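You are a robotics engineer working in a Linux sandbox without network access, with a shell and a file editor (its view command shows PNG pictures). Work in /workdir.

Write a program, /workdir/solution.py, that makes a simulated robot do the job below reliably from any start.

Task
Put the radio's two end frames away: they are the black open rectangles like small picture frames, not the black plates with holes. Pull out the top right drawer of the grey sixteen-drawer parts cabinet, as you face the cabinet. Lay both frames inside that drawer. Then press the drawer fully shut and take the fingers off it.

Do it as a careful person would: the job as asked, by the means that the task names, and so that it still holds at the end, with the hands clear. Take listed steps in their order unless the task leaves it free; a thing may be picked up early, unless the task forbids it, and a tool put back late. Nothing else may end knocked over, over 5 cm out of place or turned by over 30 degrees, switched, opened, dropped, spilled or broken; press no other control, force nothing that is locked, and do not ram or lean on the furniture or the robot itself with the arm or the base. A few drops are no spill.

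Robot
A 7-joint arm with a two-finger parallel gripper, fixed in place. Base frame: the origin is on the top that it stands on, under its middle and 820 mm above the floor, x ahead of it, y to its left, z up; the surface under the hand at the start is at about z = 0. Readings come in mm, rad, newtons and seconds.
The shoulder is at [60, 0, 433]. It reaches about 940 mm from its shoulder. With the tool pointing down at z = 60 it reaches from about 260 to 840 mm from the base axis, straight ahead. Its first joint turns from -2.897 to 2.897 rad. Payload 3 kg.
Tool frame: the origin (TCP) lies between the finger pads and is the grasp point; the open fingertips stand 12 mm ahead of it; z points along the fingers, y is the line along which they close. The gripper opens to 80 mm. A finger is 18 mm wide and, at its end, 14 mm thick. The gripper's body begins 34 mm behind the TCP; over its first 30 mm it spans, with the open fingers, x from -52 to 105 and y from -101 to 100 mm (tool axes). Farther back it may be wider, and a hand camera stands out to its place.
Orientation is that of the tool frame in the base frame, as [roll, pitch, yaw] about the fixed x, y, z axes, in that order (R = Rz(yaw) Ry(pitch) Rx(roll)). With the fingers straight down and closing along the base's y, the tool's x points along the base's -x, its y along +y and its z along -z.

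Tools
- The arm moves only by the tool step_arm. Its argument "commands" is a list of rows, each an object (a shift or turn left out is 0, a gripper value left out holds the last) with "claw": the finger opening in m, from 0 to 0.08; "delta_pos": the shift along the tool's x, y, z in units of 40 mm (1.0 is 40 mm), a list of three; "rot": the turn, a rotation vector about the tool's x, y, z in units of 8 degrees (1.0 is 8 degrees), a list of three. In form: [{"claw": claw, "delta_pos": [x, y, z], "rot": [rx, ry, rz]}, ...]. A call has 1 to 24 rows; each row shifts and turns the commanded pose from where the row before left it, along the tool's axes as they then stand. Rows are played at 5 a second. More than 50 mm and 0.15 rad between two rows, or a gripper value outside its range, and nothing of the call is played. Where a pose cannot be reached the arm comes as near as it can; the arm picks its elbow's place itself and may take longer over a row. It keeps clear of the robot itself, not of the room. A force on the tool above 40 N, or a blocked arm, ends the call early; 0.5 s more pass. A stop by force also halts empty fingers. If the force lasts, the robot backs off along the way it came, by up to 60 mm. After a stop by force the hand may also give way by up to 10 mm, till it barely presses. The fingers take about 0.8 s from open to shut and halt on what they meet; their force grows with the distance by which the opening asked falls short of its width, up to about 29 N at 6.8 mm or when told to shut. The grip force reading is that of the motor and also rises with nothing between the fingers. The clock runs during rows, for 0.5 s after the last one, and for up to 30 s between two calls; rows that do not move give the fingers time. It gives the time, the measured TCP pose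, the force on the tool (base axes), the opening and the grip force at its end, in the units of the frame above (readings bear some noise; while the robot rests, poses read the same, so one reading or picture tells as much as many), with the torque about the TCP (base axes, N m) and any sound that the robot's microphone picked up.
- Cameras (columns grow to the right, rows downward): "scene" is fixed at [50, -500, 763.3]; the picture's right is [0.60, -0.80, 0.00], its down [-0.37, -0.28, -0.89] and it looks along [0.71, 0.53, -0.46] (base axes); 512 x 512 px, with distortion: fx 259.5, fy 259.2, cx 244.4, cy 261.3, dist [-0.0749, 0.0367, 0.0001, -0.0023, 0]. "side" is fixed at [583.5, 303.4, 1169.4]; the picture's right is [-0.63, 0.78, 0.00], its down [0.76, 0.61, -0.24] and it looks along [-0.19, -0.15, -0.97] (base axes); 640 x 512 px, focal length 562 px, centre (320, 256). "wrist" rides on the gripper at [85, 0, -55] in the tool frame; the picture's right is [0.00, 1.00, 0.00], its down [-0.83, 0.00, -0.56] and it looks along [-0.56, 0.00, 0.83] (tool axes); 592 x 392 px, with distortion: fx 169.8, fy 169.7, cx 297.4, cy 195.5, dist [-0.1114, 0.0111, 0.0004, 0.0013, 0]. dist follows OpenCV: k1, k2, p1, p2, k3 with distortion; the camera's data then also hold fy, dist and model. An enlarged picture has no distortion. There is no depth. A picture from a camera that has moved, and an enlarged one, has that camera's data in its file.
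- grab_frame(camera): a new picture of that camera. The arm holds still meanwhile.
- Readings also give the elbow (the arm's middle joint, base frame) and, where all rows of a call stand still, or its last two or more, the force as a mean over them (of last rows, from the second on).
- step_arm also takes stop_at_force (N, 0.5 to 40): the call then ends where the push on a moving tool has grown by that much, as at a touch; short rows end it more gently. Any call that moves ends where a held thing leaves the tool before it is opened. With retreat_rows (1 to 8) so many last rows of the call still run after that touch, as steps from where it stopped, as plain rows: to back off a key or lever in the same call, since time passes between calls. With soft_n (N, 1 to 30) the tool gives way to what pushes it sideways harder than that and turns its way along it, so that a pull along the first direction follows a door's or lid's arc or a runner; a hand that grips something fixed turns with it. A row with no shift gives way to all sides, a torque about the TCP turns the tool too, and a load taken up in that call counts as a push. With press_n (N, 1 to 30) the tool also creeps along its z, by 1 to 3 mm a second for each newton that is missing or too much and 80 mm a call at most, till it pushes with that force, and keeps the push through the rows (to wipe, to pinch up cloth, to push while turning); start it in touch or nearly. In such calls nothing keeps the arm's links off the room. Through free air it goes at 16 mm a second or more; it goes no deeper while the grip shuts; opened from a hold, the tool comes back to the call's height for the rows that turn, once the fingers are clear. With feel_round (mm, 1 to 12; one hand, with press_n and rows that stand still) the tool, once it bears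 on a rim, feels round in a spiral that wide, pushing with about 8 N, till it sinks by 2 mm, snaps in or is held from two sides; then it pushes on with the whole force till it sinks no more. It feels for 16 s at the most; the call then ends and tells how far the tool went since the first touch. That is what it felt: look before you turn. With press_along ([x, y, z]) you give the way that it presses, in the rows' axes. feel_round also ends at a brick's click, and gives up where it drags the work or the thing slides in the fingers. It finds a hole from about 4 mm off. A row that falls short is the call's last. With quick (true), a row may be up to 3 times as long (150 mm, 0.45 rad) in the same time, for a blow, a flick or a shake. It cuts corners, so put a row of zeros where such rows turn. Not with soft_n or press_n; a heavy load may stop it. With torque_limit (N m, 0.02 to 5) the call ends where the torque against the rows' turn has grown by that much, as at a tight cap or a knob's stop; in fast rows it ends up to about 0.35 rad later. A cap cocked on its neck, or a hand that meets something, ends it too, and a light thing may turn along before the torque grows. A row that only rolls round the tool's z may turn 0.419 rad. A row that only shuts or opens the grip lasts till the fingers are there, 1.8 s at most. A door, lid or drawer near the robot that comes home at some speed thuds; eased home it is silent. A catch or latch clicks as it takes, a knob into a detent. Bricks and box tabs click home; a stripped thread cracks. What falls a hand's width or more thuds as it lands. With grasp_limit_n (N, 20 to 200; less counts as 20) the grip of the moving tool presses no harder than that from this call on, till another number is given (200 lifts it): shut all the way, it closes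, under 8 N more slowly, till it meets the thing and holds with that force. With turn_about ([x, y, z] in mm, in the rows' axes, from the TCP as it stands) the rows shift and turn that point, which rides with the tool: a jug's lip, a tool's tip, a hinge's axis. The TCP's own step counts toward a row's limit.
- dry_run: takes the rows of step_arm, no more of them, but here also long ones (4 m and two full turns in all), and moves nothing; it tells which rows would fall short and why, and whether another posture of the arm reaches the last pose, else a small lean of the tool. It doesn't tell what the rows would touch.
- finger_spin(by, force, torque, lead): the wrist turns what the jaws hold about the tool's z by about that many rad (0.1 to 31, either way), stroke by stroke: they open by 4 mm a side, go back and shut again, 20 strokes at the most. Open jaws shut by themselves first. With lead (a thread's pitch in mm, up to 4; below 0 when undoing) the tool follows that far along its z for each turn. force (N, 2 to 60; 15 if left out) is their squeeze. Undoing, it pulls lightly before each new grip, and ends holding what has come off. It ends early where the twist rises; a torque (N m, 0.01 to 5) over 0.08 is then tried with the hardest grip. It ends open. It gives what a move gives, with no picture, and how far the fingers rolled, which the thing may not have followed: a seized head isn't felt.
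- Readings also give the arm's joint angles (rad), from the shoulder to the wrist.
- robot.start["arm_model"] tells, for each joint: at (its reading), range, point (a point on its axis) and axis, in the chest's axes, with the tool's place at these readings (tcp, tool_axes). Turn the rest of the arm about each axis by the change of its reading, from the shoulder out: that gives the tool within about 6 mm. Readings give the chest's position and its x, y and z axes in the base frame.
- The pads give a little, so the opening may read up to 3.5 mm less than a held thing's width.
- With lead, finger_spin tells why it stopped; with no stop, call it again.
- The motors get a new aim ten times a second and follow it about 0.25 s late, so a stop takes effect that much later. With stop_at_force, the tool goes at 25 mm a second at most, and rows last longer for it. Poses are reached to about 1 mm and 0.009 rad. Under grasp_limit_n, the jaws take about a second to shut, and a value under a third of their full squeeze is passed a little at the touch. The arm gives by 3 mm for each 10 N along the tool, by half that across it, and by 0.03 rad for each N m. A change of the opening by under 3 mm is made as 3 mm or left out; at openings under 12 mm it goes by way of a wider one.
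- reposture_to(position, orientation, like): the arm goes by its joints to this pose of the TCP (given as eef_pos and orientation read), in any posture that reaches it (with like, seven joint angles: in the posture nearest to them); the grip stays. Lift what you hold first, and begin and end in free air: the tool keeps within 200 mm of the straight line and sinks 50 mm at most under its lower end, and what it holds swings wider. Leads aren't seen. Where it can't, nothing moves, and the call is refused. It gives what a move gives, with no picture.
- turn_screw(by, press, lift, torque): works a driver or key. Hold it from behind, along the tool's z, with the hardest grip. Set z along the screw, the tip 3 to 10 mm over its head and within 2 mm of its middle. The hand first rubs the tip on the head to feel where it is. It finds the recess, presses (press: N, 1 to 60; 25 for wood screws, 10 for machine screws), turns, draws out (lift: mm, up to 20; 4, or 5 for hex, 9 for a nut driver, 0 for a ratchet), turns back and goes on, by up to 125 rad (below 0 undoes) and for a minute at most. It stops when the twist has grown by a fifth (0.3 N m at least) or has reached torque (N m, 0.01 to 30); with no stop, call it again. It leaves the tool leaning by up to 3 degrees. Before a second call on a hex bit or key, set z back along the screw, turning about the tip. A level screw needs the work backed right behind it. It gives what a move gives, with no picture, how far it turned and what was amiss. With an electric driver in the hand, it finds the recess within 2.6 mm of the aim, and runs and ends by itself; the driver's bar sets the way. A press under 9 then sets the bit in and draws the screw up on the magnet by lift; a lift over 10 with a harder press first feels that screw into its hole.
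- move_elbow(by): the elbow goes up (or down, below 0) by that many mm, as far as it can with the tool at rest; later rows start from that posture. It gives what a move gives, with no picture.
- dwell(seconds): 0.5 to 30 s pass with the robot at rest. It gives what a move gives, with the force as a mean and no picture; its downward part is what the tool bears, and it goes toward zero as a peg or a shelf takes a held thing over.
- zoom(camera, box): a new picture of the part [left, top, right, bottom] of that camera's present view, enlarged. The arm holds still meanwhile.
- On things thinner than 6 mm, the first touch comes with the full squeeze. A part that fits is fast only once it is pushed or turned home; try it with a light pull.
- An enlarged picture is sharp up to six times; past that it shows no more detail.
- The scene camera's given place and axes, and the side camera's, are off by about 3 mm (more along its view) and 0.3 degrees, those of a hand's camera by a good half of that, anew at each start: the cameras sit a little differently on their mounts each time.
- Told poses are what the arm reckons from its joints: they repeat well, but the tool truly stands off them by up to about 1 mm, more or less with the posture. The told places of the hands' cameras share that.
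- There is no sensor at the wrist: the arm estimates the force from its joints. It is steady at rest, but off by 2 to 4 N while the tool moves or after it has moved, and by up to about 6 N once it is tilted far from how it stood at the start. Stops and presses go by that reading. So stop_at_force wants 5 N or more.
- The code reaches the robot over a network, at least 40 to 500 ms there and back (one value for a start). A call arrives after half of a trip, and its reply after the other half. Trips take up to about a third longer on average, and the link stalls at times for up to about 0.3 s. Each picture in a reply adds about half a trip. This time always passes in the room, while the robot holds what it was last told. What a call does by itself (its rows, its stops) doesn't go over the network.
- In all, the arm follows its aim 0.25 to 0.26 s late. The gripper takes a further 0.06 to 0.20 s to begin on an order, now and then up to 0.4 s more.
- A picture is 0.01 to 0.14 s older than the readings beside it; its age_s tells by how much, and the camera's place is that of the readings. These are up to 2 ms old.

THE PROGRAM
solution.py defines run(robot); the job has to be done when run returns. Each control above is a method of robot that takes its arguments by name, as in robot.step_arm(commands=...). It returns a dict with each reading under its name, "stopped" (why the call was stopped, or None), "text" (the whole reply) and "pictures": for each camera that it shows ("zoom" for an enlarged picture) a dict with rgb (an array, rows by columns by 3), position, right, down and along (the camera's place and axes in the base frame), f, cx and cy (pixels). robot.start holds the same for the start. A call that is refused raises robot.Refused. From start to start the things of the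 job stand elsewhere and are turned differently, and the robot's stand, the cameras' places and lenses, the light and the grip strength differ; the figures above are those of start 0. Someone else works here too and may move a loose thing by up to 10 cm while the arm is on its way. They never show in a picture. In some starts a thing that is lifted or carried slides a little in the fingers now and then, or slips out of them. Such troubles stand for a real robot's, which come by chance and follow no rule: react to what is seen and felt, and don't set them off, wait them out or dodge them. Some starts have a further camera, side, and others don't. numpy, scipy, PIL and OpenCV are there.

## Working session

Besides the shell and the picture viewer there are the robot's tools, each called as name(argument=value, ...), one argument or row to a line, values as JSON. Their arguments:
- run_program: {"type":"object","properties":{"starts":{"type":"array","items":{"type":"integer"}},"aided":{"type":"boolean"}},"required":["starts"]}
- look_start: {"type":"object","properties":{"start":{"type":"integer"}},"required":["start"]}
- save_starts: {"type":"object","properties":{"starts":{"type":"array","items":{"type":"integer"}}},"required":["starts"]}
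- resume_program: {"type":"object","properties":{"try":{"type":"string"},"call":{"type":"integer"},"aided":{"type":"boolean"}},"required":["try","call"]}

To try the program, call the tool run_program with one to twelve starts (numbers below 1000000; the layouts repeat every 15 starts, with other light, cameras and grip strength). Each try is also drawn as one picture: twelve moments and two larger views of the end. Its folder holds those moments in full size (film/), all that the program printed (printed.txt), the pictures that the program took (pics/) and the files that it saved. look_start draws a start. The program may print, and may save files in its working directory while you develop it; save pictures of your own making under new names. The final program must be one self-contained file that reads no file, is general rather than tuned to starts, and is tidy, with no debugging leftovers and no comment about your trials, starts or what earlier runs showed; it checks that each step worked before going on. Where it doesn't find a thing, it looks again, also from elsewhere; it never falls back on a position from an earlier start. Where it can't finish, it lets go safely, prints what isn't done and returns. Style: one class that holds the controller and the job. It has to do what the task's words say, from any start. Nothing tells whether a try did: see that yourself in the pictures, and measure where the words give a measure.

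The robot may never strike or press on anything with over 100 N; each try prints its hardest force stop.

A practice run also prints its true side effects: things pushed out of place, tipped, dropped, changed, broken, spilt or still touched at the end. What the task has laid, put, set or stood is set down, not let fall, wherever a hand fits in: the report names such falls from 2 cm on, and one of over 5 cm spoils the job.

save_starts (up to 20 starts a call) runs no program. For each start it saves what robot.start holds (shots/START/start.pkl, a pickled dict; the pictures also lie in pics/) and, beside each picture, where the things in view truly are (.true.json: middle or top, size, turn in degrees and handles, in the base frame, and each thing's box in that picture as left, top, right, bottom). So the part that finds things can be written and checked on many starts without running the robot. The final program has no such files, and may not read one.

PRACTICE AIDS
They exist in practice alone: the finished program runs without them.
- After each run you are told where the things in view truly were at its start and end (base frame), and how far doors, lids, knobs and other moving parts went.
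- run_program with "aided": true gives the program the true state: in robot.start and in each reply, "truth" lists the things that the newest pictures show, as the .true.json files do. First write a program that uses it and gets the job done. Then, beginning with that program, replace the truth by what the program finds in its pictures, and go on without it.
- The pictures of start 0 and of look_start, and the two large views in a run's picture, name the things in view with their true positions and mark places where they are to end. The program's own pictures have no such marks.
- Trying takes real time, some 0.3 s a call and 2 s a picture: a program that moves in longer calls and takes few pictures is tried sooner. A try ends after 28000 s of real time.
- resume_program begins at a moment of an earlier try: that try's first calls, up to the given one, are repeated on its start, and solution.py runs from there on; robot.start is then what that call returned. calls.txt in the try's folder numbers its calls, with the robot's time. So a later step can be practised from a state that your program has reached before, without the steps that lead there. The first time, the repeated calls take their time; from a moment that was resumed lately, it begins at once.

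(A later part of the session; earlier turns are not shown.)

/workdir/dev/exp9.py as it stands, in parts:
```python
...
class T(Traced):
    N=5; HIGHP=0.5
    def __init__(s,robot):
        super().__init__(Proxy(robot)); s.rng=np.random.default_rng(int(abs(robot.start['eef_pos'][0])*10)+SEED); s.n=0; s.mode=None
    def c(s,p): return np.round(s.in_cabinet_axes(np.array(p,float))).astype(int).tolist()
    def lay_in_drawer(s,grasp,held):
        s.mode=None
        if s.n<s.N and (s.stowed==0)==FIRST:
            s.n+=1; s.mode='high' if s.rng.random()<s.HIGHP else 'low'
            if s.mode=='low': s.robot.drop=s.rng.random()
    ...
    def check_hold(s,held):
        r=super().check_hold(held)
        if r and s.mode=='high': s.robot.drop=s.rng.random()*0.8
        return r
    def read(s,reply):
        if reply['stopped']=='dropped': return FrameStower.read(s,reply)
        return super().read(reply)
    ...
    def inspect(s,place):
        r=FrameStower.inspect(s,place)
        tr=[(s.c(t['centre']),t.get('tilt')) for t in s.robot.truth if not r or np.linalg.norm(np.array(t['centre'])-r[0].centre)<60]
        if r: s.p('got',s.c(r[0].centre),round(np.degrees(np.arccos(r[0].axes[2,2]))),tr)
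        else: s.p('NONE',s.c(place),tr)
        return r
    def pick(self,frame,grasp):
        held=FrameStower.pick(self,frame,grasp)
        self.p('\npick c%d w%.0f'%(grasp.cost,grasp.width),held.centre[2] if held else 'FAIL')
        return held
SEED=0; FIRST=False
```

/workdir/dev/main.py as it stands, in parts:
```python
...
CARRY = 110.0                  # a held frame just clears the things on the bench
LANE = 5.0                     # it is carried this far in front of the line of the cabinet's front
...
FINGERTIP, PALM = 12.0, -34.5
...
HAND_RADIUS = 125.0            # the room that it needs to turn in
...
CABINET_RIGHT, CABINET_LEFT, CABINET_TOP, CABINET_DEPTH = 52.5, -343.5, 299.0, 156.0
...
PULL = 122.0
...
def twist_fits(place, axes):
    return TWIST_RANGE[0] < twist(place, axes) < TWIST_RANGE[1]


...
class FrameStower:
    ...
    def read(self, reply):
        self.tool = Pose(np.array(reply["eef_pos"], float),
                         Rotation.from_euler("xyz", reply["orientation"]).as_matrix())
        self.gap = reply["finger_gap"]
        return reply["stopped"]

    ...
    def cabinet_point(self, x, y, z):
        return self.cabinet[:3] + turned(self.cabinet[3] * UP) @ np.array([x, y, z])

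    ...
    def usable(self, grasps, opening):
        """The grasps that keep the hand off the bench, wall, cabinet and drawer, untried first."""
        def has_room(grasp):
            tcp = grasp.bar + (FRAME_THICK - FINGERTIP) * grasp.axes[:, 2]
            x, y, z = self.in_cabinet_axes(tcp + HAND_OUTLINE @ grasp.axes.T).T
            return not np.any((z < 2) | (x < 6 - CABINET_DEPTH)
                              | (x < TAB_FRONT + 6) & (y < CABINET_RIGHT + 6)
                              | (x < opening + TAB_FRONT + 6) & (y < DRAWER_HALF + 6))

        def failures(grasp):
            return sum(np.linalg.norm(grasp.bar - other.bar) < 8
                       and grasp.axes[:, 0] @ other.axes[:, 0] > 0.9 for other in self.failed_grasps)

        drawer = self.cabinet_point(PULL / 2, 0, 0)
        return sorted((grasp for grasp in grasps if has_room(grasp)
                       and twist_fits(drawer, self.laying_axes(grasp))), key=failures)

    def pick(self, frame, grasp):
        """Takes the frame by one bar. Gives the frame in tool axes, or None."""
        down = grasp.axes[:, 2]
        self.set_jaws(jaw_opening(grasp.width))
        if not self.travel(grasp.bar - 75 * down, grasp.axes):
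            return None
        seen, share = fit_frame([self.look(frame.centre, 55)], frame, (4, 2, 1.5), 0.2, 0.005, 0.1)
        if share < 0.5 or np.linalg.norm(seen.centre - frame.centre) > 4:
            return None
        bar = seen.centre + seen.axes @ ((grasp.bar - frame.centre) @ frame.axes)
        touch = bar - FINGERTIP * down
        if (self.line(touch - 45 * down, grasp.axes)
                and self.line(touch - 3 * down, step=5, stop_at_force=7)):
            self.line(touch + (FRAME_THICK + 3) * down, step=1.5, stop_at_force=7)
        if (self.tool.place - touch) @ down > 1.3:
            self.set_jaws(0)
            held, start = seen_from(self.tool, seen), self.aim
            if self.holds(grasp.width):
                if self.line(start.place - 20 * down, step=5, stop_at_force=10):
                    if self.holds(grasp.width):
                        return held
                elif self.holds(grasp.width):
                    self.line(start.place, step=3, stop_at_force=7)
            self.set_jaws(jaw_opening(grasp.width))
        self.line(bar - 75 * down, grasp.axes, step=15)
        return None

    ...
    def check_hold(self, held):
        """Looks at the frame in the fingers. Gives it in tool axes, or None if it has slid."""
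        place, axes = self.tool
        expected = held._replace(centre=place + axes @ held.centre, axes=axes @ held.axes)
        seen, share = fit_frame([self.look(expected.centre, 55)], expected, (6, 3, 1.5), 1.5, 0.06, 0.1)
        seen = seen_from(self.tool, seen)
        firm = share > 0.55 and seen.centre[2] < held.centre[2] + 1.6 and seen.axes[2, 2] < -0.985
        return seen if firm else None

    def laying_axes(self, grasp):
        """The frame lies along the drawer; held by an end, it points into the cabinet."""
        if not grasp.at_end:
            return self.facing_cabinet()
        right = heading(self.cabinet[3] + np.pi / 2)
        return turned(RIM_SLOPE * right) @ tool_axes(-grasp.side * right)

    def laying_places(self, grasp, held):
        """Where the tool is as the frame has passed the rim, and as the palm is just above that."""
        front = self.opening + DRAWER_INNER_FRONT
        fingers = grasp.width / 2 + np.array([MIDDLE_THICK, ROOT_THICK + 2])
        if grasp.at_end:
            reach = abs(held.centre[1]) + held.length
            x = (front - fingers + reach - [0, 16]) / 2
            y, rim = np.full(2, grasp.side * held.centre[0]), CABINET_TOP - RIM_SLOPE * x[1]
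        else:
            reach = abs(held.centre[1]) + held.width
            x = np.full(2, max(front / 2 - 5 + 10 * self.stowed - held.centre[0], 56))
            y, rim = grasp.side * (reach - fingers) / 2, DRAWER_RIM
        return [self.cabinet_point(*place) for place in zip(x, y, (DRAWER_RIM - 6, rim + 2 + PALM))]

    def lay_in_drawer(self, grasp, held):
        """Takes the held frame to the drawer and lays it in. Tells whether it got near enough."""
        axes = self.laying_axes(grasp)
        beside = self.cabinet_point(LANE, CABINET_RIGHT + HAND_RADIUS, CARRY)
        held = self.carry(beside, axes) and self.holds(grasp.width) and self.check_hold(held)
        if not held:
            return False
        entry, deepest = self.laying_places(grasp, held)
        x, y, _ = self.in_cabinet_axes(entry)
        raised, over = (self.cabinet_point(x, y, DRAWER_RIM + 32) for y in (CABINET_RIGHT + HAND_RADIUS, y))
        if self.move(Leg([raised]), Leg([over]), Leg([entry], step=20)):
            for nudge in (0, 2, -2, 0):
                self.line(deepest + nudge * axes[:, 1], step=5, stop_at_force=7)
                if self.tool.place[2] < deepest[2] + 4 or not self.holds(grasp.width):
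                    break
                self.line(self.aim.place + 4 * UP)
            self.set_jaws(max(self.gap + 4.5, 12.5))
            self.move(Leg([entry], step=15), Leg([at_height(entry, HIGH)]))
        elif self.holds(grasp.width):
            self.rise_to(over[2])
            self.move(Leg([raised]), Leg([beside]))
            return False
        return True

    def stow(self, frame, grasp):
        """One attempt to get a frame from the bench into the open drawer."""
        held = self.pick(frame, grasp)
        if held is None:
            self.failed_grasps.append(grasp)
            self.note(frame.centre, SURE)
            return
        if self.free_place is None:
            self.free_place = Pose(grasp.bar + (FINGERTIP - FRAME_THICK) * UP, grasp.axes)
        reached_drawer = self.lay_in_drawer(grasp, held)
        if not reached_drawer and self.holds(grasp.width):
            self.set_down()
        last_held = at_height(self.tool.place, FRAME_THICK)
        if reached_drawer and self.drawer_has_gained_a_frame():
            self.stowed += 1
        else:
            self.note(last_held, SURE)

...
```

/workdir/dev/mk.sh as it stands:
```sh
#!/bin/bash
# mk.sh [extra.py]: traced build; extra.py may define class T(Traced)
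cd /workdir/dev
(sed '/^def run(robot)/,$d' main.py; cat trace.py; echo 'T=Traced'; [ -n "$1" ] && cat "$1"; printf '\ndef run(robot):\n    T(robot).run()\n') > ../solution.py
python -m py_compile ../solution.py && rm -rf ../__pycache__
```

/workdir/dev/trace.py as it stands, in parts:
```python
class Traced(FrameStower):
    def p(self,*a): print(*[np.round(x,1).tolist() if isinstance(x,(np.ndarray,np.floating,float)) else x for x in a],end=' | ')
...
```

View /workdir/dev/m.png

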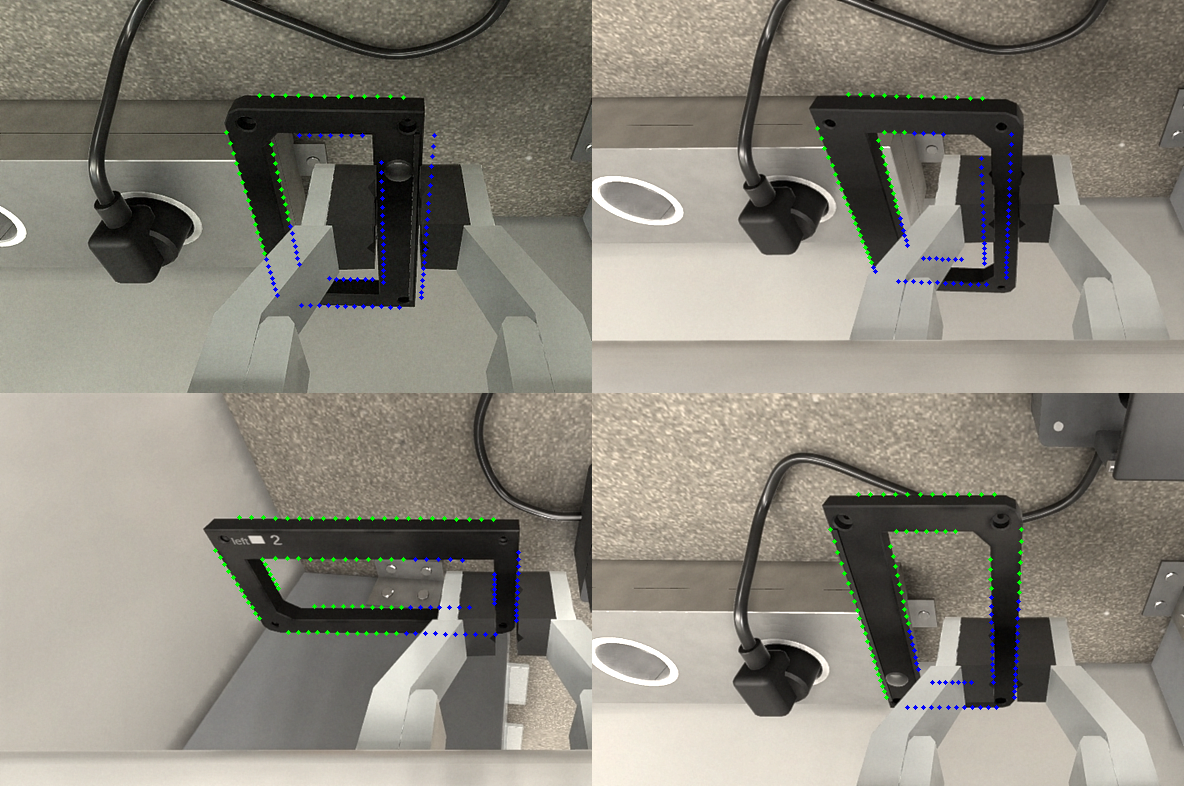

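```bash
cd /workdir/dev; python - <<'E'
s=open('main.py').read()
def rep(a,b,n=1):
    global s
    assert s.count(a)==n,(a,s.count(a)); s=s.replace(a,b)
def between(a,b,new):
    global s
    i=s.index(a); j=s.index(b,i); s=s[:i]+new+s[j:]
rep('''        """The grasps that keep the hand off the bench, wall, cabinet and drawer, untried first."""''','''        """The grasps that keep the hand off the bench, wall, cabinet and drawer, the best first."""''')
between('        def failures(grasp):','    def pick(self','''        def cost(grasp):
            failures = sum(np.linalg.norm(grasp.bar - other.bar) < 8
                           and grasp.axes[:, 0] @ other.axes[:, 0] > 0.9
                           for other in self.failed_grasps)
            return grasp.cost + 20 * failures + 12 * (not self.can_lay(grasp))

        return sorted((grasp for grasp in grasps if has_room(grasp)
                       and (self.can_lay(grasp) or self.free_place is not None)), key=cost)

''')
rep('''    def laying_places(self, grasp, held):''','''    def can_lay(self, grasp):
        return twist_fits(self.cabinet_point(PULL / 2, 0, 0), self.laying_axes(grasp))

    def laying_places(self, grasp, held):''')
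rep("reached_drawer = self.lay_in_drawer(grasp, held)","reached_drawer = self.can_lay(grasp) and self.lay_in_drawer(grasp, held)")
rep('''        firm = share > 0.55 and seen.centre[2] < held.centre[2] + 1.6 and seen.axes[2, 2] < -0.985
        return seen if firm else None
''','''        deep = seen.centre[2] < max(held.centre[2] + 1.6, FINGERTIP - 2.5)
        return seen if share > 0.55 and deep and seen.axes[2, 2] < -0.985 else None
''')
rep("expected, (6, 3, 1.5), 1.5, 0.06, 0.1)","expected, (6, 3, 1.5), 3, 0.06, 0.1)")
rep("beside = self.cabinet_point(LANE, CABINET_RIGHT + HAND_RADIUS, CARRY)","beside = self.cabinet_point(LANE, CABINET_RIGHT + HAND_RADIUS + 40, CARRY)")
open('main.py','w').write(s)
s=open('exp9.py').read()
s=s.replace("""        tr=[(s.c(t['centre']),t.get('tilt')) for t in s.robot.truth if not r or np.linalg.norm(np.array(t['centre'])-r[0].centre)<60]
        if r: s.p('got',s.c(r[0].centre),round(np.degrees(np.arccos(r[0].axes[2,2]))),tr)
        else: s.p('NONE',s.c(place),tr)""","""        tr=[(s.c(t['centre']),t.get('tilt')) for t in s.robot.truth if t['centre'][2]<225 or t['centre'][2]>245]
        if r:
            e=min([np.linalg.norm(np.array(t['centre'])+[0,0,2]-r[0].centre) for t in s.robot.truth]+[99])
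            s.p('got',s.c(r[0].centre),round(np.degrees(np.arccos(min(1,r[0].axes[2,2])))),tr if e>4 else '')
        else: s.p('NONE',s.c(place),tr)""")
s=s.replace("held.centre[2] if held else 'FAIL')","held.centre[2] if held else 'FAIL z%.1f'%self.low,'' if self.can_lay(grasp) else 'NOLAY')")
s=s.replace("held=FrameStower.pick(self,frame,grasp)","self.low=999; held=FrameStower.pick(self,frame,grasp)")
s=s.replace("        if reply['stopped']=='dropped'","        s.low=min(getattr(s,'low',999),reply['eef_pos'][2])\n        if reply['stopped']=='dropped'")
s=s.replace("SEED=0; FIRST=False","SEED=1; FIRST=True").replace("N=5; HIGHP=0.5","N=6; HIGHP=0.5").replace("s.rng.random()*0.8","s.rng.random()*0.85")
open('exp9.py','w').write(s)
E
./mk.sh exp9.py
```

```text
(no output)
```

run_program(
  starts=[7,47,12],
  aided=true,
)

```text
start 7: the program ran to its end; ended at 348 s after 207 calls; force stops 0; side effects: none; picture: runs/024_start7/film.png
truly, at the start (base frame, mm): top right parts cabinet drawer middle [212.0, 728.0, 248.0], slid to 0.0 (shut 0.0, open 125.0); end frame middle [406.0, 185.0, 4.0], turned -42.0 degrees; top right parts cabinet drawer inside top [213.0, 729.0, 231.0], turned -45.0 degrees; end frame middle [474.0, 330.0, 5.0], turned -143.0 degrees
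truly, at the end (base frame, mm): top right parts cabinet drawer middle [212.0, 728.0, 248.0], slid to -0.0 (shut 0.0, open 125.0); end frame middle [192.0, 726.0, 238.0], turned -135.0 degrees; end frame middle [220.0, 738.0, 233.0], turned 44.0 degrees; red toroid core middle [111.0, 752.0, 235.0], turned -32.0 degrees; red toroid core middle [123.0, 780.0, 235.0], turned -35.0 degrees; top third parts cabinet drawer middle [143.0, 797.0, 248.0], slid to 0.0 (shut 0.0, open 125.0); red toroid core middle [145.0, 798.0, 235.0], turned -36.0 degrees; second right parts cabinet drawer middle [212.0, 728.0, 175.0], slid to 0.0 (shut 0.0, open 125.0); spare control knob middle [105.0, 759.0, 165.0], turned -53.0 degrees; spare control knob middle [122.0, 779.0, 165.0], turned -48.0 degrees; second third parts cabinet drawer middle [143.0, 797.0, 175.0], slid to 0.0 (shut 0.0, open 125.0); top second parts cabinet drawer middle [75.0, 865.0, 248.0], slid to 0.0 (shut 0.0, open 125.0); hexagon coax adapter middle [176.0, 687.0, 91.0], turned -57.0 degrees; third right parts cabinet drawer middle [212.0, 728.0, 102.0], slid to 0.0 (shut 0.0, open 125.0); second second parts cabinet drawer middle [75.0, 865.0, 175.0], slid to 0.0 (shut 0.0, open 125.0); white power resistor middle [97.0, 767.0, 89.0], turned -63.0 degrees
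truly, parts that move: top right parts cabinet drawer slides from 0 (shut) to 125 (open) mm: 0 at the start, 0 to 122.2 on the way, -0 at the end; clear screw box lid turns from 0 (shut) to 175 (open) degrees: 95 at the start, 95 to 95 on the way, 95 at the end; top third parts cabinet drawer slides from 0 (shut) to 125 (open) mm: 0 at the start, 0 to 0 on the way, 0 at the end; top second parts cabinet drawer slides from 0 (shut) to 125 (open) mm: 0 at the start, 0 to 0 on the way, 0 at the end; second third parts cabinet drawer slides from 0 (shut) to 125 (open) mm: 0 at the start, 0 to 0 on the way, 0 at the end; second right parts cabinet drawer slides from 0 (shut) to 125 (open) mm: 0 at the start, 0 to 0 on the way, 0 at the end; second second parts cabinet drawer slides from 0 (shut) to 125 (open) mm: 0 at the start, 0 to 0 on the way, 0 at the end; top left parts cabinet drawer slides from 0 (shut) to 125 (open) mm: 0 at the start, 0 to 0 on the way, 0 at the end
got [23, 467, 10] 3  | 
pick c0 w11 3.6  | DROP low [7, 452, 109] | got [20, 467, 8] 4  | 
pick c0 w12 5.1  | DROP low [9, 452, 109] | got [19, 467, 8] 4  | 
pick c0 w11 5.3  | DROP low [5, 237, 110] | got [20, 241, 10] 5  | 
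pick c7 w9 3.6  | DROP low [36, 258, 91] | got [20, 239, 9] 7  | 
pick c6 w7 4.6  | DROP low [5, 217, 109] | got [-11, 198, 10] 8  | 
pick c13 w7 3.8  | DROP low [-15, 214, 110] | got [-8, 199, 10] 7  | 
pick c15 w7 3.0  | hand 0.84 -0.9 7.9  | z 260.5 | dark 2195 | got [173, 521, 8] 0  | 
pick c0 w11 7.0  | hand 0.97 2.3 2.1  | z 256.4 | dark 2067 |

start 47: the program ran to its end; ended at 350 s after 233 calls; force stops 2, the hardest at 40 N; side effects: none; picture: runs/024_start47/film.png
truly, at the start (base frame, mm): top right parts cabinet drawer middle [212.0, 728.0, 248.0], slid to 0.0 (shut 0.0, open 125.0); end frame middle [406.0, 185.0, 4.0], turned -42.0 degrees; top right parts cabinet drawer inside top [213.0, 729.0, 231.0], turned -45.0 degrees; end frame middle [471.0, 281.0, 3.0], turned 148.0 degrees
truly, at the end (base frame, mm): top right parts cabinet drawer middle [212.0, 728.0, 248.0], slid to -0.0 (shut 0.0, open 125.0); end frame middle [193.0, 730.0, 233.0], turned -135.0 degrees; end frame middle [187.0, 723.0, 238.0], turned -135.0 degrees; red toroid core middle [111.0, 752.0, 235.0], turned -32.0 degrees; red toroid core middle [123.0, 780.0, 235.0], turned -35.0 degrees; top third parts cabinet drawer middle [143.0, 797.0, 248.0], slid to 0.0 (shut 0.0, open 125.0); red toroid core middle [145.0, 798.0, 235.0], turned -36.0 degrees; quartz crystal middle [182.0, 679.0, 160.0], turned -49.0 degrees; second right parts cabinet drawer middle [212.0, 728.0, 175.0], slid to 0.0 (shut 0.0, open 125.0); spare control knob middle [105.0, 759.0, 165.0], turned -53.0 degrees; spare control knob middle [122.0, 779.0, 165.0], turned -48.0 degrees; second third parts cabinet drawer middle [143.0, 797.0, 175.0], slid to 0.0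 (shut 0.0, open 125.0); top second parts cabinet drawer middle [75.0, 865.0, 248.0], slid to 0.0 (shut 0.0, open 125.0); hexagon coax adapter middle [176.0, 687.0, 91.0], turned -57.0 degrees; third right parts cabinet drawer middle [212.0, 728.0, 102.0], slid to 0.0 (shut 0.0, open 125.0); second second parts cabinet drawer middle [75.0, 865.0, 175.0], slid to 0.0 (shut 0.0, open 125.0)
truly, parts that move: top right parts cabinet drawer slides from 0 (shut) to 125 (open) mm: 0 at the start, 0 to 122.8 on the way, -0 at the end; clear screw box lid turns from 0 (shut) to 175 (open) degrees: 95 at the start, 95 to 95 on the way, 95 at the end; top third parts cabinet drawer slides from 0 (shut) to 125 (open) mm: 0 at the start, 0 to 0 on the way, 0 at the end; top second parts cabinet drawer slides from 0 (shut) to 125 (open) mm: 0 at the start, 0 to 0 on the way, 0 at the end; second third parts cabinet drawer slides from 0 (shut) to 125 (open) mm: 0 at the start, 0 to 0 on the way, 0 at the end; second right parts cabinet drawer slides from 0 (shut) to 125 (open) mm: 0 at the start, 0 to 0 on the way, 0 at the end; second second parts cabinet drawer slides from 0 (shut) to 125 (open) mm: 0 at the start, 0 to 0 on the way, 0 at the end; top left parts cabinet drawer slides from 0 (shut) to 125 (open) mm: 0 at the start, 0 to 0 on the way, 0 at the end
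got [175, 521, 7] 1  | 
pick c0 w11 8.0  | hand 0.97 0.3 1.8  | DROP high [22, 205, 172] | dark 0 | got [10, 198, 10] 7  | 
pick c8 w7 3.5  | DROP low [9, 177, 110] | got [11, 196, 9] 9  | 
pick c8 w7 10.6  | DROP low [5, 217, 111] | got [10, 231, 10] 8  | 
pick c15 w7 9.7  | DROP low [52, 230, 110] | got [12, 231, 10] 7  | STOP 193.8 [288, 477, 12] stopped in row 8: the force on the tool passed its limit at 40 N (the  | 
pick c15 w7 3.7  | DROP low [51, 232, 110] | got [12, 232, 11] 8  | 
pick c15 w7 9.7  | hand 0.99 4.1 6.2 SLID | DROP high [5, 218, 110] | got [116, 520, 9] 2  | 
pick c0 w11 5.1  | hand 0.98 0.7 2.2  | z 254.8 | dark 2288 | got [61, 500, 6] 2  | STOP 311.2 [447, 274, 12] stopped in row 7: the force on the tool passed its limit at 40 N (the  | 
pick c2 w7 8.2  | hand 0.98 0.5 0.9  | z 256.0 | dark 1026 |

start 12: the program ran to its end; ended at 382 s after 266 calls; force stops 0; side effects: none; picture: runs/024_start12/film.png
truly, at the start (base frame, mm): top right parts cabinet drawer middle [665.0, 364.0, 248.0], slid to 0.0 (shut 0.0, open 125.0); end frame middle [418.0, -156.0, 4.0], turned -87.0 degrees; end frame middle [588.0, -33.0, 3.0], turned -88.0 degrees; top third parts cabinet drawer middle [665.0, 461.0, 248.0], slid to 0.0 (shut 0.0, open 125.0)
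truly, at the end (base frame, mm): top right parts cabinet drawer middle [665.0, 364.0, 248.0], slid to -0.0 (shut 0.0, open 125.0); end frame middle [640.0, 380.0, 237.0], turned 1.0 degrees; top right parts cabinet drawer inside top [667.0, 364.0, 231.0], turned -90.0 degrees; end frame middle [672.0, 360.0, 233.0], turned 0.0 degrees; red toroid core middle [610.0, 453.0, 235.0], turned -77.0 degrees; red toroid core middle [639.0, 464.0, 235.0], turned -80.0 degrees; top third parts cabinet drawer middle [665.0, 461.0, 248.0], slid to 0.0 (shut 0.0, open 125.0); red toroid core middle [667.0, 461.0, 235.0], turned -81.0 degrees; quartz crystal middle [609.0, 351.0, 160.0], turned -94.0 degrees; second right parts cabinet drawer middle [665.0, 364.0, 175.0], slid to 0.0 (shut 0.0, open 125.0); spare control knob middle [612.0, 462.0, 165.0], turned -98.0 degrees; second third parts cabinet drawer middle [665.0, 461.0, 175.0], slid to 0.0 (shut 0.0, open 125.0); top second parts cabinet drawer middle [665.0, 558.0, 248.0], slid to 0.0 (shut 0.0, open 125.0); hexagon coax adapter middle [611.0, 360.0, 91.0], turned -102.0 degrees; third right parts cabinet drawer middle [665.0, 364.0, 102.0], slid to 0.0 (shut 0.0, open 125.0); second second parts cabinet drawer middle [665.0, 558.0, 175.0], slid to 0.0 (shut 0.0, open 125.0)
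truly, parts that move: top right parts cabinet drawer slides from 0 (shut) to 125 (open) mm: 0 at the start, 0 to 122.2 on the way, -0 at the end; top third parts cabinet drawer slides from 0 (shut) to 125 (open) mm: 0 at the start, 0 to 0 on the way, 0 at the end; top second parts cabinet drawer slides from 0 (shut) to 125 (open) mm: 0 at the start, 0 to 0 on the way, 0 at the end; second third parts cabinet drawer slides from 0 (shut) to 125 (open) mm: 0 at the start, 0 to 0 on the way, 0 at the end; second right parts cabinet drawer slides from 0 (shut) to 125 (open) mm: 0 at the start, 0 to 0 on the way, 0 at the end; second second parts cabinet drawer slides from 0 (shut) to 125 (open) mm: 0 at the start, 0 to 0 on the way, 0 at the end; charger's contact lid turns from 0 (shut) to 110 (open) degrees: -0 at the start, -0 to -0 on the way, -0 at the end; clear screw box lid turns from 0 (shut) to 175 (open) degrees: 95 at the start, 95 to 95 on the way, 95 at the end
got [4, 397, 4] 1  | 
pick c2 w11 9.0  | STOP 81.4
 [587, 31, 109] stopped in row 8: the held thing left the tool; the commanded pose is  | SHORT [587.2, 30.8, 108.9] [587.8, 147.9, 108.6] | DROP high [5, 335, 110] | got [12, 377, 4] 1  | 
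pick c31 w11 8.5  | DROP low [5, 217, 110] | got [22, 233, 9] 6  | 
pick c9 w7 4.0  | hand 1.00 0.9 6.4  | DROP high [55, 187, 268] | dark 0 | got [-21, 193, 8] 10  | 
pick c28 w12 9.0  | hand 0.93 0.4 0.7  | DROP high [21, 207, 174] | dark 0 | got [25, 229, 9] 8  | 
pick c7 w7 10.8  | DROP low [38, 251, 91] | got [28, 228, 10] 7  | 
pick c7 w7 3.9  | DROP low [38, 246, 90] | got [29, 227, 8] 4  | 
pick c15 w7 5.5  | hand 0.99 1.8 2.1  | z 259.7 | dark 2182 | got [174, 521, 7] 1  | 
pick c1 w11 7.8  | hand 0.98 3.7 1.4 SLID | STOP 295.7 [588, 105, 107] stopped in row 6: the held thing left the tool; the commanded pose is  | SHORT [588.2, 104.8, 107.4] [572.0, -27.6, 108.6] | got [2, 223, 10] 8  | STOP 318.4 [574, 169, 94] stopped in row 4: the arm was blocked; the commanded pose is now the m | SHORT [574.1, 169.2, 94.3] [573.2, 172.8, 79.0] | 
pick c8 w7 FAIL z94.3  | got [2, 223, 11] 8  | 
pick c9 w7 8.6  | hand 0.96 -0.0 0.3  | z 255.8 | dark 2516 |
```

```bash
cd /workdir; ls; ls dev; cat dev/mk.sh; wc dev/main.py; sed -n 1,420p dev/main.py
```

```text
dev
pics
runs
shots
solution.py
start0
base.py
ds.py
ds1.pkl
exp1.py
exp2.py
exp3.py
exp4.py
exp5.py
exp6.py
exp7.py
exp8.py
exp9.py
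geo.py
ld.py
m.png
m_scene.png
m_side.png
m_wrist.png
main.py
main_v1.py
main_v2.py
mk.sh
mont.py
sv.pkl
t1.py
t10.py
t11.py
t12.py
t13.py
t14.py
t15.py
t16.py
t16b.py
t17.py
t18.py
t19.py
t2.py
t20.py
t21.py
t22.py
t3.py
t4.py
t5.py
t6.py
t7.py
t8.py
t9.py
trace.py
v1.py
v2.py
v3.py
#!/bin/bash
# mk.sh [extra.py]: traced build; extra.py may define class T(Traced)
cd /workdir/dev
(sed '/^def run(robot)/,$d' main.py; cat trace.py; echo 'T=Traced'; [ -n "$1" ] && cat "$1"; printf '\ndef run(robot):\n    T(robot).run()\n') > ../solution.py
python -m py_compile ../solution.py && rm -rf ../__pycache__
 1061  6370 51790 dev/main.py
"""Puts the radio's two end frames into the top right drawer of the parts cabinet.

Everything is found with the hand camera. Lengths are in mm, angles in rad.
"""
from collections import namedtuple

import cv2
import numpy as np
from scipy.optimize import least_squares
from scipy.spatial.transform import Rotation

EX, EY, UP = np.eye(3)
FLAT = np.array([1.0, 1.0, 0.0])

# The arm.
SHOULDER = np.array([60.0, 0.0, 0.0])
TWIST_RANGE = (-1.95, 3.3)     # of the hand about the vertical, 0 with its camera to the base
ROW_SHIFT, ROW_TURN = 45.0, 0.14
# Postures that lead from behind the camera mast, round its back and over the shoulder.
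ROUND_THE_MAST = ((0.7, -1.1, 0.8, 1.7, 0.7, 1.4, 1.2), (1.1, -1.0, 0.9, 1.0, 0.5, 1.7, 1.0),
                  (1.1, -1.0, 0.1, 0.9, 0.0, 2.2, 0.4), (0.9, -0.4, 0.0, 1.4, 0.0, 1.6, 0.0))
SURVEY_RADIUS, SURVEY_HEIGHT = 370.0, 500.0
HIGH, LOW = 345.0, 150.0       # the empty hand clears the cabinet, and the things on the bench
CARRY = 110.0                  # a held frame just clears the things on the bench
LANE = 5.0                     # it is carried this far in front of the line of the cabinet's front

# The hand, in tool axes.
CAMERA_AT = np.array([85.0, 0.0, -55.0])
CAMERA_AXES = np.array([[0, 1, 0], [-0.8268, 0, -0.5625], [-0.5625, 0, 0.8268]])
FINGER_ROW, PALM_ROW = 0.21, 0.72   # the slopes at which they begin in the camera's view
FINGERTIP, PALM = 12.0, -34.5
FINGER_HALF, TIP_THICK, MIDDLE_THICK, ROOT_THICK = 9.0, 14.5, 20.0, 26.0
PAD_THICK, PAD_CORNER = 9.4, 10.4
# Its underside, as (least x, greatest x, half length in y, z).
UNDERSIDE = ((-11, 11, 30, -8), (-11, 11, 37, -22), (-22, 22, 100, PALM), (-30, 30, 103, -44),
             (-53, -30, 20, -44), (30, 72, 8, -66), (72, 106, 18, -48), (-55, 55, 103, -100))
HAND_OUTLINE = np.array([(x, y, z) for low, high, half, z in UNDERSIDE
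                         for x in np.linspace(low, high, 5) for y in np.linspace(-half, half, 11)])
HAND_RADIUS = 125.0            # the room that it needs to turn in

# The cabinet: x out of its front, y to the right as one faces it, the origin on the bench
# under the middle of the right column.
COLUMN, ROW = 97.0, 73.0
CABINET_RIGHT, CABINET_LEFT, CABINET_TOP, CABINET_DEPTH = 52.5, -343.5, 299.0, 156.0
DRAWER_HALF, DRAWER_FLOOR, DRAWER_RIM, DRAWER_INNER_FRONT = 43.0, 231.0, 290.0, -2.5
TAB_HALF, TAB_BACK, TAB_FRONT, TAB_LOW, TAB_HIGH = 27.5, 2.0, 17.0, 262.0, 265.0
TAB_LEAN = np.radians(20)      # of the fingers towards the cabinet, at the tab
PULL = 122.0
RIM_SLOPE = (CABINET_TOP - DRAWER_RIM) / PULL   # from the cabinet's top to the open drawer's front

# An end frame: x along it, z out of its upper face. One long bar is wider than the other.
FRAME_THICK, LONG_BAR, END_BAR, CHAMFER = 5.0, 9.4, 7.1, 5.0
HALF_LENGTH, HALF_WIDTH, SKEW = 42.5, 23.0, 2.0
FRAME_COUNT, ATTEMPTS = 2, 18
SURE = 2.0                     # a likeness above that of anything merely seen

Pose = namedtuple("Pose", "place axes")
Leg = namedtuple("Leg", "places axes step", defaults=(None, ROW_SHIFT))
Frame = namedtuple("Frame", "centre axes length width skew")   # half length, half width
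# `bar` is the middle of the bar's upper face; the frame lies to that `side` of the tool's y.
Grasp = namedtuple("Grasp", "cost bar axes width side at_end")


class Unfinished(Exception):
    """A step has failed and cannot be made good."""


# ---------------------------------------------------------------- geometry and cameras

def unit(v):
    return np.asarray(v, float) / np.linalg.norm(v)


def heading(angle):
    return np.array([np.cos(angle), np.sin(angle), 0.0])


def bearing(v):
    return np.arctan2(v[1], v[0])


def turned(rotation_vector):
    return Rotation.from_rotvec(rotation_vector).as_matrix()


def tool_axes(camera_side, lean=0.0):
    """Fingers down, the camera towards `camera_side`, the fingertips leaning away from it."""
    x = unit(camera_side * FLAT)
    return np.column_stack([x, np.cross(-UP, x), -UP]) @ turned(-lean * EY)


def twist(place, axes):
    """How far the wrist is turned with the tool there, within the span of its joint."""
    angle = bearing(axes[:, 0]) - bearing(SHOULDER - place)
    lowest = np.mean(TWIST_RANGE) - np.pi
    return (angle - lowest) % (2 * np.pi) + lowest


def twist_fits(place, axes):
    return TWIST_RANGE[0] < twist(place, axes) < TWIST_RANGE[1]


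def posture_pose(reading, joints):
    """The tool's pose at these joint angles, by the arm model of a reading."""
    model = reading["arm_model"]
    place, axes = np.array(model["tcp"]), np.transpose(model["tool_axes"])
    for k in reversed(range(len(joints))):
        turn = turned((joints[k] - model["at"][k]) * unit(model["axis"][k]))
        place, axes = model["point"][k] + turn @ (place - model["point"][k]), turn @ axes
    return Pose(place + reading["chest position"], Rotation.from_matrix(axes).as_matrix())


def route(start, leg):
    """Poses one row apart along a leg; the hand turns evenly, within the span of its wrist."""
    places = np.array([start.place, *leg.places])
    axes = start.axes if leg.axes is None else leg.axes
    spin = (bearing(places[-1] - SHOULDER) + twist(places[-1], axes)
            - bearing(start.place - SHOULDER) - twist(*start))
    lean = Rotation.from_matrix((turned(spin * UP) @ start.axes).T @ axes).as_rotvec()
    way = np.cumsum([0, *(np.linalg.norm(np.diff(places, axis=0), axis=1) + 1e-6)])
    count = 1 + int(max(way[-1] / leg.step, (abs(spin) + np.linalg.norm(lean)) / ROW_TURN))
    return [Pose(np.array([np.interp(t * way[-1], way, values) for values in places.T]),
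                 turned(t * spin * UP) @ start.axes @ turned(t * lean))
            for t in np.minimum((np.arange(count + 1) + 0.5) / count, 1)]


def round_the_base(start, end):
    """Places on an arc from one place to another."""
    polar = [(bearing(p - SHOULDER), np.linalg.norm((p - SHOULDER)[:2]), p[2]) for p in (start, end)]
    return [SHOULDER + radius * heading(azimuth) + z * UP
            for azimuth, radius, z in np.linspace(*polar, 9)[1:]]


def at_height(place, z):
    return place * FLAT + z * UP


def survey_pose(azimuth):
    out = heading(np.radians(azimuth))
    return Pose(SHOULDER + SURVEY_RADIUS * out + SURVEY_HEIGHT * UP, tool_axes(-out, np.radians(15)))


def grid(centre, half, pitch, ex=EX):
    """Points of a level square; columns run along ex, rows to the left of it."""
    steps = np.arange(-round(half / pitch), round(half / pitch) + 1) * pitch
    return centre + steps[None, :, None] * ex + steps[:, None, None] * np.cross(UP, ex)


def make_view(picture, shift, gap=np.inf):
    """A picture with its camera, moved by `shift` along its own axes, and the fingers' gap."""
    axes = np.array([picture["right"], picture["down"], picture["along"]], float)
    grey = np.asarray(picture["rgb"], np.float32).mean(axis=2)
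    return {"eye": np.asarray(picture["position"], float) + shift @ axes, "axes": axes,
            "f": picture["f"], "fy": picture.get("fy", picture["f"]),
            "centre": (picture["cx"], picture["cy"]), "dist": picture.get("dist"),
            "grey": grey, "log": np.log(grey + 8.0), "gap": gap}


def project(view, points):
    """Pixel columns and rows of points, and which of them the picture shows."""
    local = (points - view["eye"]) @ view["axes"].T
    depth = np.maximum(local[..., 2], 1e-3)
    x, y = np.clip(local[..., 0] / depth, -3, 3), np.clip(local[..., 1] / depth, -3, 3)
    fingers = (y > FINGER_ROW) & (np.abs(x) < 0.2 + view["gap"] / 170 + np.maximum(0.6 * y - 0.25, 0))
    seen = (local[..., 2] > 1) & ~fingers & (y < PALM_ROW) & (x * x + y * y < 6)
    if view["dist"] is not None:
        k1, k2, p1, p2 = view["dist"][:4]
        r = x * x + y * y
        gain = 1 + k1 * r + k2 * r * r
        x, y = (x * gain + 2 * p1 * x * y + p2 * (r + 2 * x * x),
                y * gain + 2 * p2 * x * y + p1 * (r + 2 * y * y))
    u, v = view["centre"][0] + view["f"] * x - 0.5, view["centre"][1] + view["fy"] * y - 0.5
    rows, columns = view["grey"].shape
    return u, v, seen & (u > 1) & (v > 1) & (u < columns - 2) & (v < rows - 2)


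def sample(image, u, v):
    return cv2.remap(image, u.astype(np.float32), v.astype(np.float32), cv2.INTER_LINEAR,
                     borderMode=cv2.BORDER_REPLICATE)


def shades(view, points):
    """The logarithm of the brightness at a grid of points, and which of them are seen."""
    u, v, seen = project(view, points)
    return sample(view["log"], u, v), seen


# ---------------------------------------------------------------- fitting shapes to edges

def edge_points(edges, spacing):
    """Points along edges (from, to, way to the lighter side or 0), with tangents and ways."""
    points, tangents, ways = [], [], []
    for a, b, way in edges:
        a, b = np.asarray(a, float), np.asarray(b, float)
        count = max(2, int(np.linalg.norm(b - a) / spacing))
        points.append(np.linspace(a, b, count))
        tangents.append(np.tile(unit(b - a), (count, 1)))
        ways.append(np.tile(np.zeros(3) + way, (count, 1)))
    return np.vstack(points), np.vstack(tangents), np.vstack(ways)


def match_edges(view, points, tangents, ways, reach, contrast):
    """Looks within `reach` across each edge point for the step in brightness there."""
    u, v, seen = project(view, points)
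    at = np.column_stack([u, v])
    along = np.column_stack(project(view, points + tangents)[:2]) - at
    along /= np.linalg.norm(along, axis=1, keepdims=True) + 1e-9
    across = along[:, ::-1] * [1, -1]
    side = np.sum((np.column_stack(project(view, points + ways)[:2]) - at) * across, axis=1)
    across[side < 0] *= -1
    scale = view["f"] / np.median(np.linalg.norm(points - view["eye"], axis=1))
    span = max(2.0, reach * scale)
    offsets = np.arange(-span - 1, span + 1.01, 0.5)
    line = at[:, None] + offsets[None, :, None] * across[:, None]
    profile = np.mean([sample(view["grey"], *np.moveaxis(line + k * along[:, None], 2, 0))
                       for k in (-2, -1, 0, 1, 2)], axis=0)
    rise = profile[:, 4:] - profile[:, :-4]
    rise = np.where(ways.any(axis=1)[:, None], rise, np.abs(rise))
    rows = np.arange(len(points))
    peak = 1 + np.argmax(rise[:, 1:-1], axis=1)
    before, best, after = rise[rows, peak - 1], rise[rows, peak], rise[rows, peak + 1]
    nudge = np.clip((after - before) / np.maximum(2 * (2 * best - before - after), 1e-6), -1, 1)
    found = at + (offsets[peak + 2] + 0.5 * nudge)[:, None] * across
    strong = seen & (best > contrast * (profile[rows, peak + 2] + 8))
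    return found, across / scale, strong, seen


def fit_edges(views, model, guess, spread, reaches, contrast):
    """Fits model(values, view) -> (points, tangents, ways) to the edges in the views.

    `spread` tells how far each value may stray from its guess. Gives the values and the
    share of the visible model points that have an edge right on them.
    """
    guess, spread = np.asarray(guess, float), np.asarray(spread, float)
    values = guess.copy()

    def gaps(trial):
        parts = []
        for view, (found, across, strong, _) in zip(views, matches):
            at = np.column_stack(project(view, model(trial, view)[0])[:2])
            parts.append(np.sum((at - found) * across, axis=1)[strong])
        return np.concatenate(parts)

    def residuals(trial, reach):
        gap = gaps(trial) / (reach / 4)
        return np.concatenate([np.sign(gap) * np.sqrt(np.log1p(gap * gap)),
                               (trial - guess) / spread])

    for reach in reaches:
        matches = [match_edges(view, *model(values, view), reach, contrast) for view in views]
        values = least_squares(residuals, values, x_scale=spread, max_nfev=15, args=(reach,)).x
    visible = sum(match[3].sum() for match in matches)
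    return values, np.sum(np.abs(gaps(values)) < reaches[-1] / 2) / max(visible, 20)


def fit_camera_shift(picture, gap):
    """How far the hand camera sits off its told place, from the finger pads in its view."""
    view = dict(make_view(picture, np.zeros(3), -np.inf), eye=CAMERA_AT, axes=CAMERA_AXES)
    edges = []
    for side in (-1, 1):
        inner, outer = side * (gap / 2 + 2), side * (gap / 2 + PAD_THICK)
        edges += [((FINGER_HALF, outer, -3), (FINGER_HALF, outer, 7), side * EY),
                  ((FINGER_HALF, inner, PAD_CORNER), (FINGER_HALF, outer - side, PAD_CORNER), UP)]
    points, tangents, ways = edge_points(edges, 0.5)
    return fit_edges([view], lambda shift, _: (points - shift @ CAMERA_AXES, tangents, ways),
                     np.zeros(3), [3, 3, 3], (6, 3, 1.2), 0.15)


# ---------------------------------------------------------------- the cabinet

def outline_edges():
    """The level edges of the cabinet's top and shelves."""
    back, top = -CABINET_DEPTH, CABINET_TOP
    edges = [((x, CABINET_LEFT, z), (x, CABINET_RIGHT, z), 0)
             for x, z in [(back, top), (0, top)] + [(0, 5 + k * ROW) for k in range(4)]]
    return edges + [((0, y, top), (back, y, top), 0) for y in (CABINET_LEFT, CABINET_RIGHT)]


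def tab_edges(y=0.0, drop=0.0):
    """The outline of a drawer's tab, which looks lighter than what is round it."""
    low, high = TAB_LOW - drop, TAB_HIGH - drop
    edges = [((TAB_BACK, y - 22, high), (TAB_BACK, y + 22, high), EX),
             ((TAB_FRONT, y - 22, low), (TAB_FRONT, y + 22, low), -EX)]
    for side in (-1, 1):
        at, middle = y + side * TAB_HALF, (low + high) / 2
        edges.append(((TAB_BACK + 3, at, middle), (TAB_FRONT - 2, at, middle), -side * EY))
    return edges


def front_edges(columns, rows):
    """The edges of drawer fronts and their tabs, counted from the top right."""
    edges = []
    for y in -COLUMN * np.array(columns):
        for drop in ROW * np.array(rows):
            low, high = DRAWER_FLOOR - drop + 6, DRAWER_RIM - drop - 6
            edges += tab_edges(y, drop)
            edges += [((0, y + side * DRAWER_HALF, low), (0, y + side * DRAWER_HALF, high),
                       -side * EY) for side in (-1, 1)]
    return edges


def fit_cabinet(views, edges, pose, spread, reaches, spacing=4.0):
    """Fits the pose (x, y, z, yaw) of cabinet edges; gives it with the share of them found."""
    points, tangents, ways = edge_points(edges, spacing)

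    def model(values, _):
        turn = turned(values[3] * UP).T
        return points @ turn + values[:3], tangents @ turn, ways @ turn

    return fit_edges(views, model, pose, spread, reaches, 0.04)


def edge_maps(views, floor, heights):
    """Over a floor grid: the way that level edges run at each height, and upright edges."""
    level = {z: np.zeros(floor.shape[:2], np.complex64) for z in heights}
    upright = np.zeros(floor.shape[:2], np.float32)
    upright_heights = np.arange(25, CABINET_TOP - 20, 25)
    for view in views:
        slope_v, slope_u = np.gradient(cv2.GaussianBlur(view["log"], (0, 0), 1.0))
        for z in [*heights, *upright_heights]:
            u, v, seen = project(view, floor + z * UP)
            slope = sample(slope_u, u, v) + 1j * sample(slope_v, u, v)
            weight = seen * np.abs(slope) ** 2 / (np.abs(slope) ** 2 + 0.02 ** 2)
            if z in level:
                (u_y, u_x), (v_y, v_x) = np.gradient(u), np.gradient(v)
                normal = slope.real * (u_x + 1j * u_y) + slope.imag * (v_x + 1j * v_y)
                level[z] += weight * np.exp(2j * np.angle(normal))
            else:
                u_up, v_up, _ = project(view, floor + (z + 1) * UP)
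                angle = np.angle(slope * (u_up - u - 1j * (v_up - v)))
                upright -= weight * np.cos(2 * angle) / len(upright_heights)
    return level, cv2.GaussianBlur(upright, (0, 0), 0.8)


def find_cabinet(views):
    """The cabinet's pose, searched for all round the robot, and the share of its edges found."""
    pitch, outline = 5.0, outline_edges()
    floor = grid(np.zeros(3), 1200, pitch)
    level, upright = edge_maps(views, floor, {a[2] for a, _, _ in outline})
    size, middle = floor.shape[:2], floor.shape[0] // 2
    faces_robot = (np.linalg.norm(floor, axis=2) < 1000) & (floor[..., 0] < -250)

    def at(image, x, y):
        return np.roll(image, (-round(y / pitch), -round(x / pitch)), axis=(0, 1))

    peaks = []
    for yaw in np.radians(np.arange(0, 360, 2.0)):
        turn = cv2.getRotationMatrix2D((middle, middle), np.degrees(yaw), 1)
        lines = {z: cv2.warpAffine((ways * np.exp(-2j * yaw)).real.astype(np.float32), turn, size)
                 for z, ways in level.items()}
        posts = cv2.warpAffine(upright, turn, size)
        score = sum(at(posts, 0, COLUMN / 2 - k * COLUMN) for k in range(5))
        for a, b, _ in outline:
            length = np.abs(np.subtract(a, b)[:2] / pitch).astype(int) | 1
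            line = cv2.blur(lines[a[2]], tuple(length.tolist()))
            score += (1 if a[0] == b[0] else -1) * at(line, (a[0] + b[0]) / 2, (a[1] + b[1]) / 2)
        score[~faces_robot] = -np.inf
        for _ in range(2):
            row, column = np.unravel_index(np.argmax(score), size)
            peaks.append((score[row, column], [*turned(yaw * UP) @ floor[row, column], yaw]))
            score[max(row - 9, 0):row + 10, max(column - 9, 0):column + 10] = -np.inf
    poses = []
    for _, pose in sorted(peaks, key=lambda peak: -peak[0]):
        if all(np.linalg.norm(np.subtract(pose, other)[:2]) > 45 for other in poses):
            poses.append(pose)
    edges = outline + front_edges(range(4), range(4))
    return max((fit_cabinet(views, edges, pose, [15, 15, 2, 0.05], (14, 8, 5))
                for pose in poses[:10]), key=lambda fit: fit[1])


# ---------------------------------------------------------------- the frames

def spot_frames(view, centre, half, pitch=1.5):
    """Dark open rectangles on the level square round `centre`, as (score, centre, yaw)."""
    points = grid(centre, half, pitch)
    size, middle, pad = points.shape[0], points.shape[0] // 2, round(52 / pitch)
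    top, seen = shades(view, points)
    usable = cv2.erode(seen.astype(np.uint8), np.ones((pad, pad), np.uint8))

    def at(image, x, y):
        row, column = pad + round(y / pitch), pad + round(x / pitch)
        return image[row:row + size, column:column + size]

    peaks = []
    for yaw in np.radians(np.arange(0, 180, 5.0)):
        turn = cv2.getRotationMatrix2D((middle, middle), np.degrees(yaw), 1)
        image = cv2.warpAffine(top, turn, (size, size), borderMode=cv2.BORDER_REPLICATE)
        along, across = (np.pad(cv2.blur(image, (round(x / pitch) | 1, round(y / pitch) | 1)),
                                pad, mode="edge") for x, y in ((19, 4), (4, 19)))
        strips = [[at(along, x, side * y) for y in (19, 6, 29)]
                  for side in (-1, 1) for x in (-21, 0, 21)]
        strips += [[at(across, side * x, 0) for x in (39, 27, 49)] for side in (-1, 1)]
        inner = np.clip([inside - bar for bar, inside, _ in strips], -0.5, 0.5)
        outer = np.clip([outside - bar for bar, _, outside in strips], -0.5, 0.5)
        score = (inner.mean(axis=0) + outer.mean(axis=0) + np.sort(inner, axis=0)[1]) / 1.5
        score[cv2.warpAffine(usable, turn, (size, size), flags=cv2.INTER_NEAREST) == 0] = -1
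        tips = (score == cv2.dilate(score, np.ones((9, 9), np.uint8))) & (score > 0.45)
        for row, column in np.argwhere(tips):
            offset = turned(yaw * UP) @ np.array([column - middle, row - middle, 0]) * pitch
            peaks.append((float(score[row, column]), centre + offset, yaw))
    found = []
    for peak in sorted(peaks, key=lambda peak: -peak[0]):
        if all(np.linalg.norm(peak[1] - other[1]) > 25 for other in found):
            found.append(peak)
    return found


def frame_edges(frame, view):
    """The outline that a frame shows to a view: a wall facing the camera ends at its foot."""
    eye = (view["eye"] - frame.centre) @ frame.axes
    points, tangents, ways = [], [], []
    for side in (-1, 1):
        for way, along, distance, span in (
                (side * EY, EX, frame.width, 36),
                (-side * EY, EX, LONG_BAR - frame.width - side * frame.skew, 27),
                (side * EX, EY, frame.length, 16),
                (-side * EX, EY, END_BAR - frame.length, 7)):
            foot = -FRAME_THICK * (eye @ way > distance)
            steps = np.linspace(-span, span, span // 2 + 4)
            points.append(way * distance + foot * UP + steps[:, None] * along)
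```

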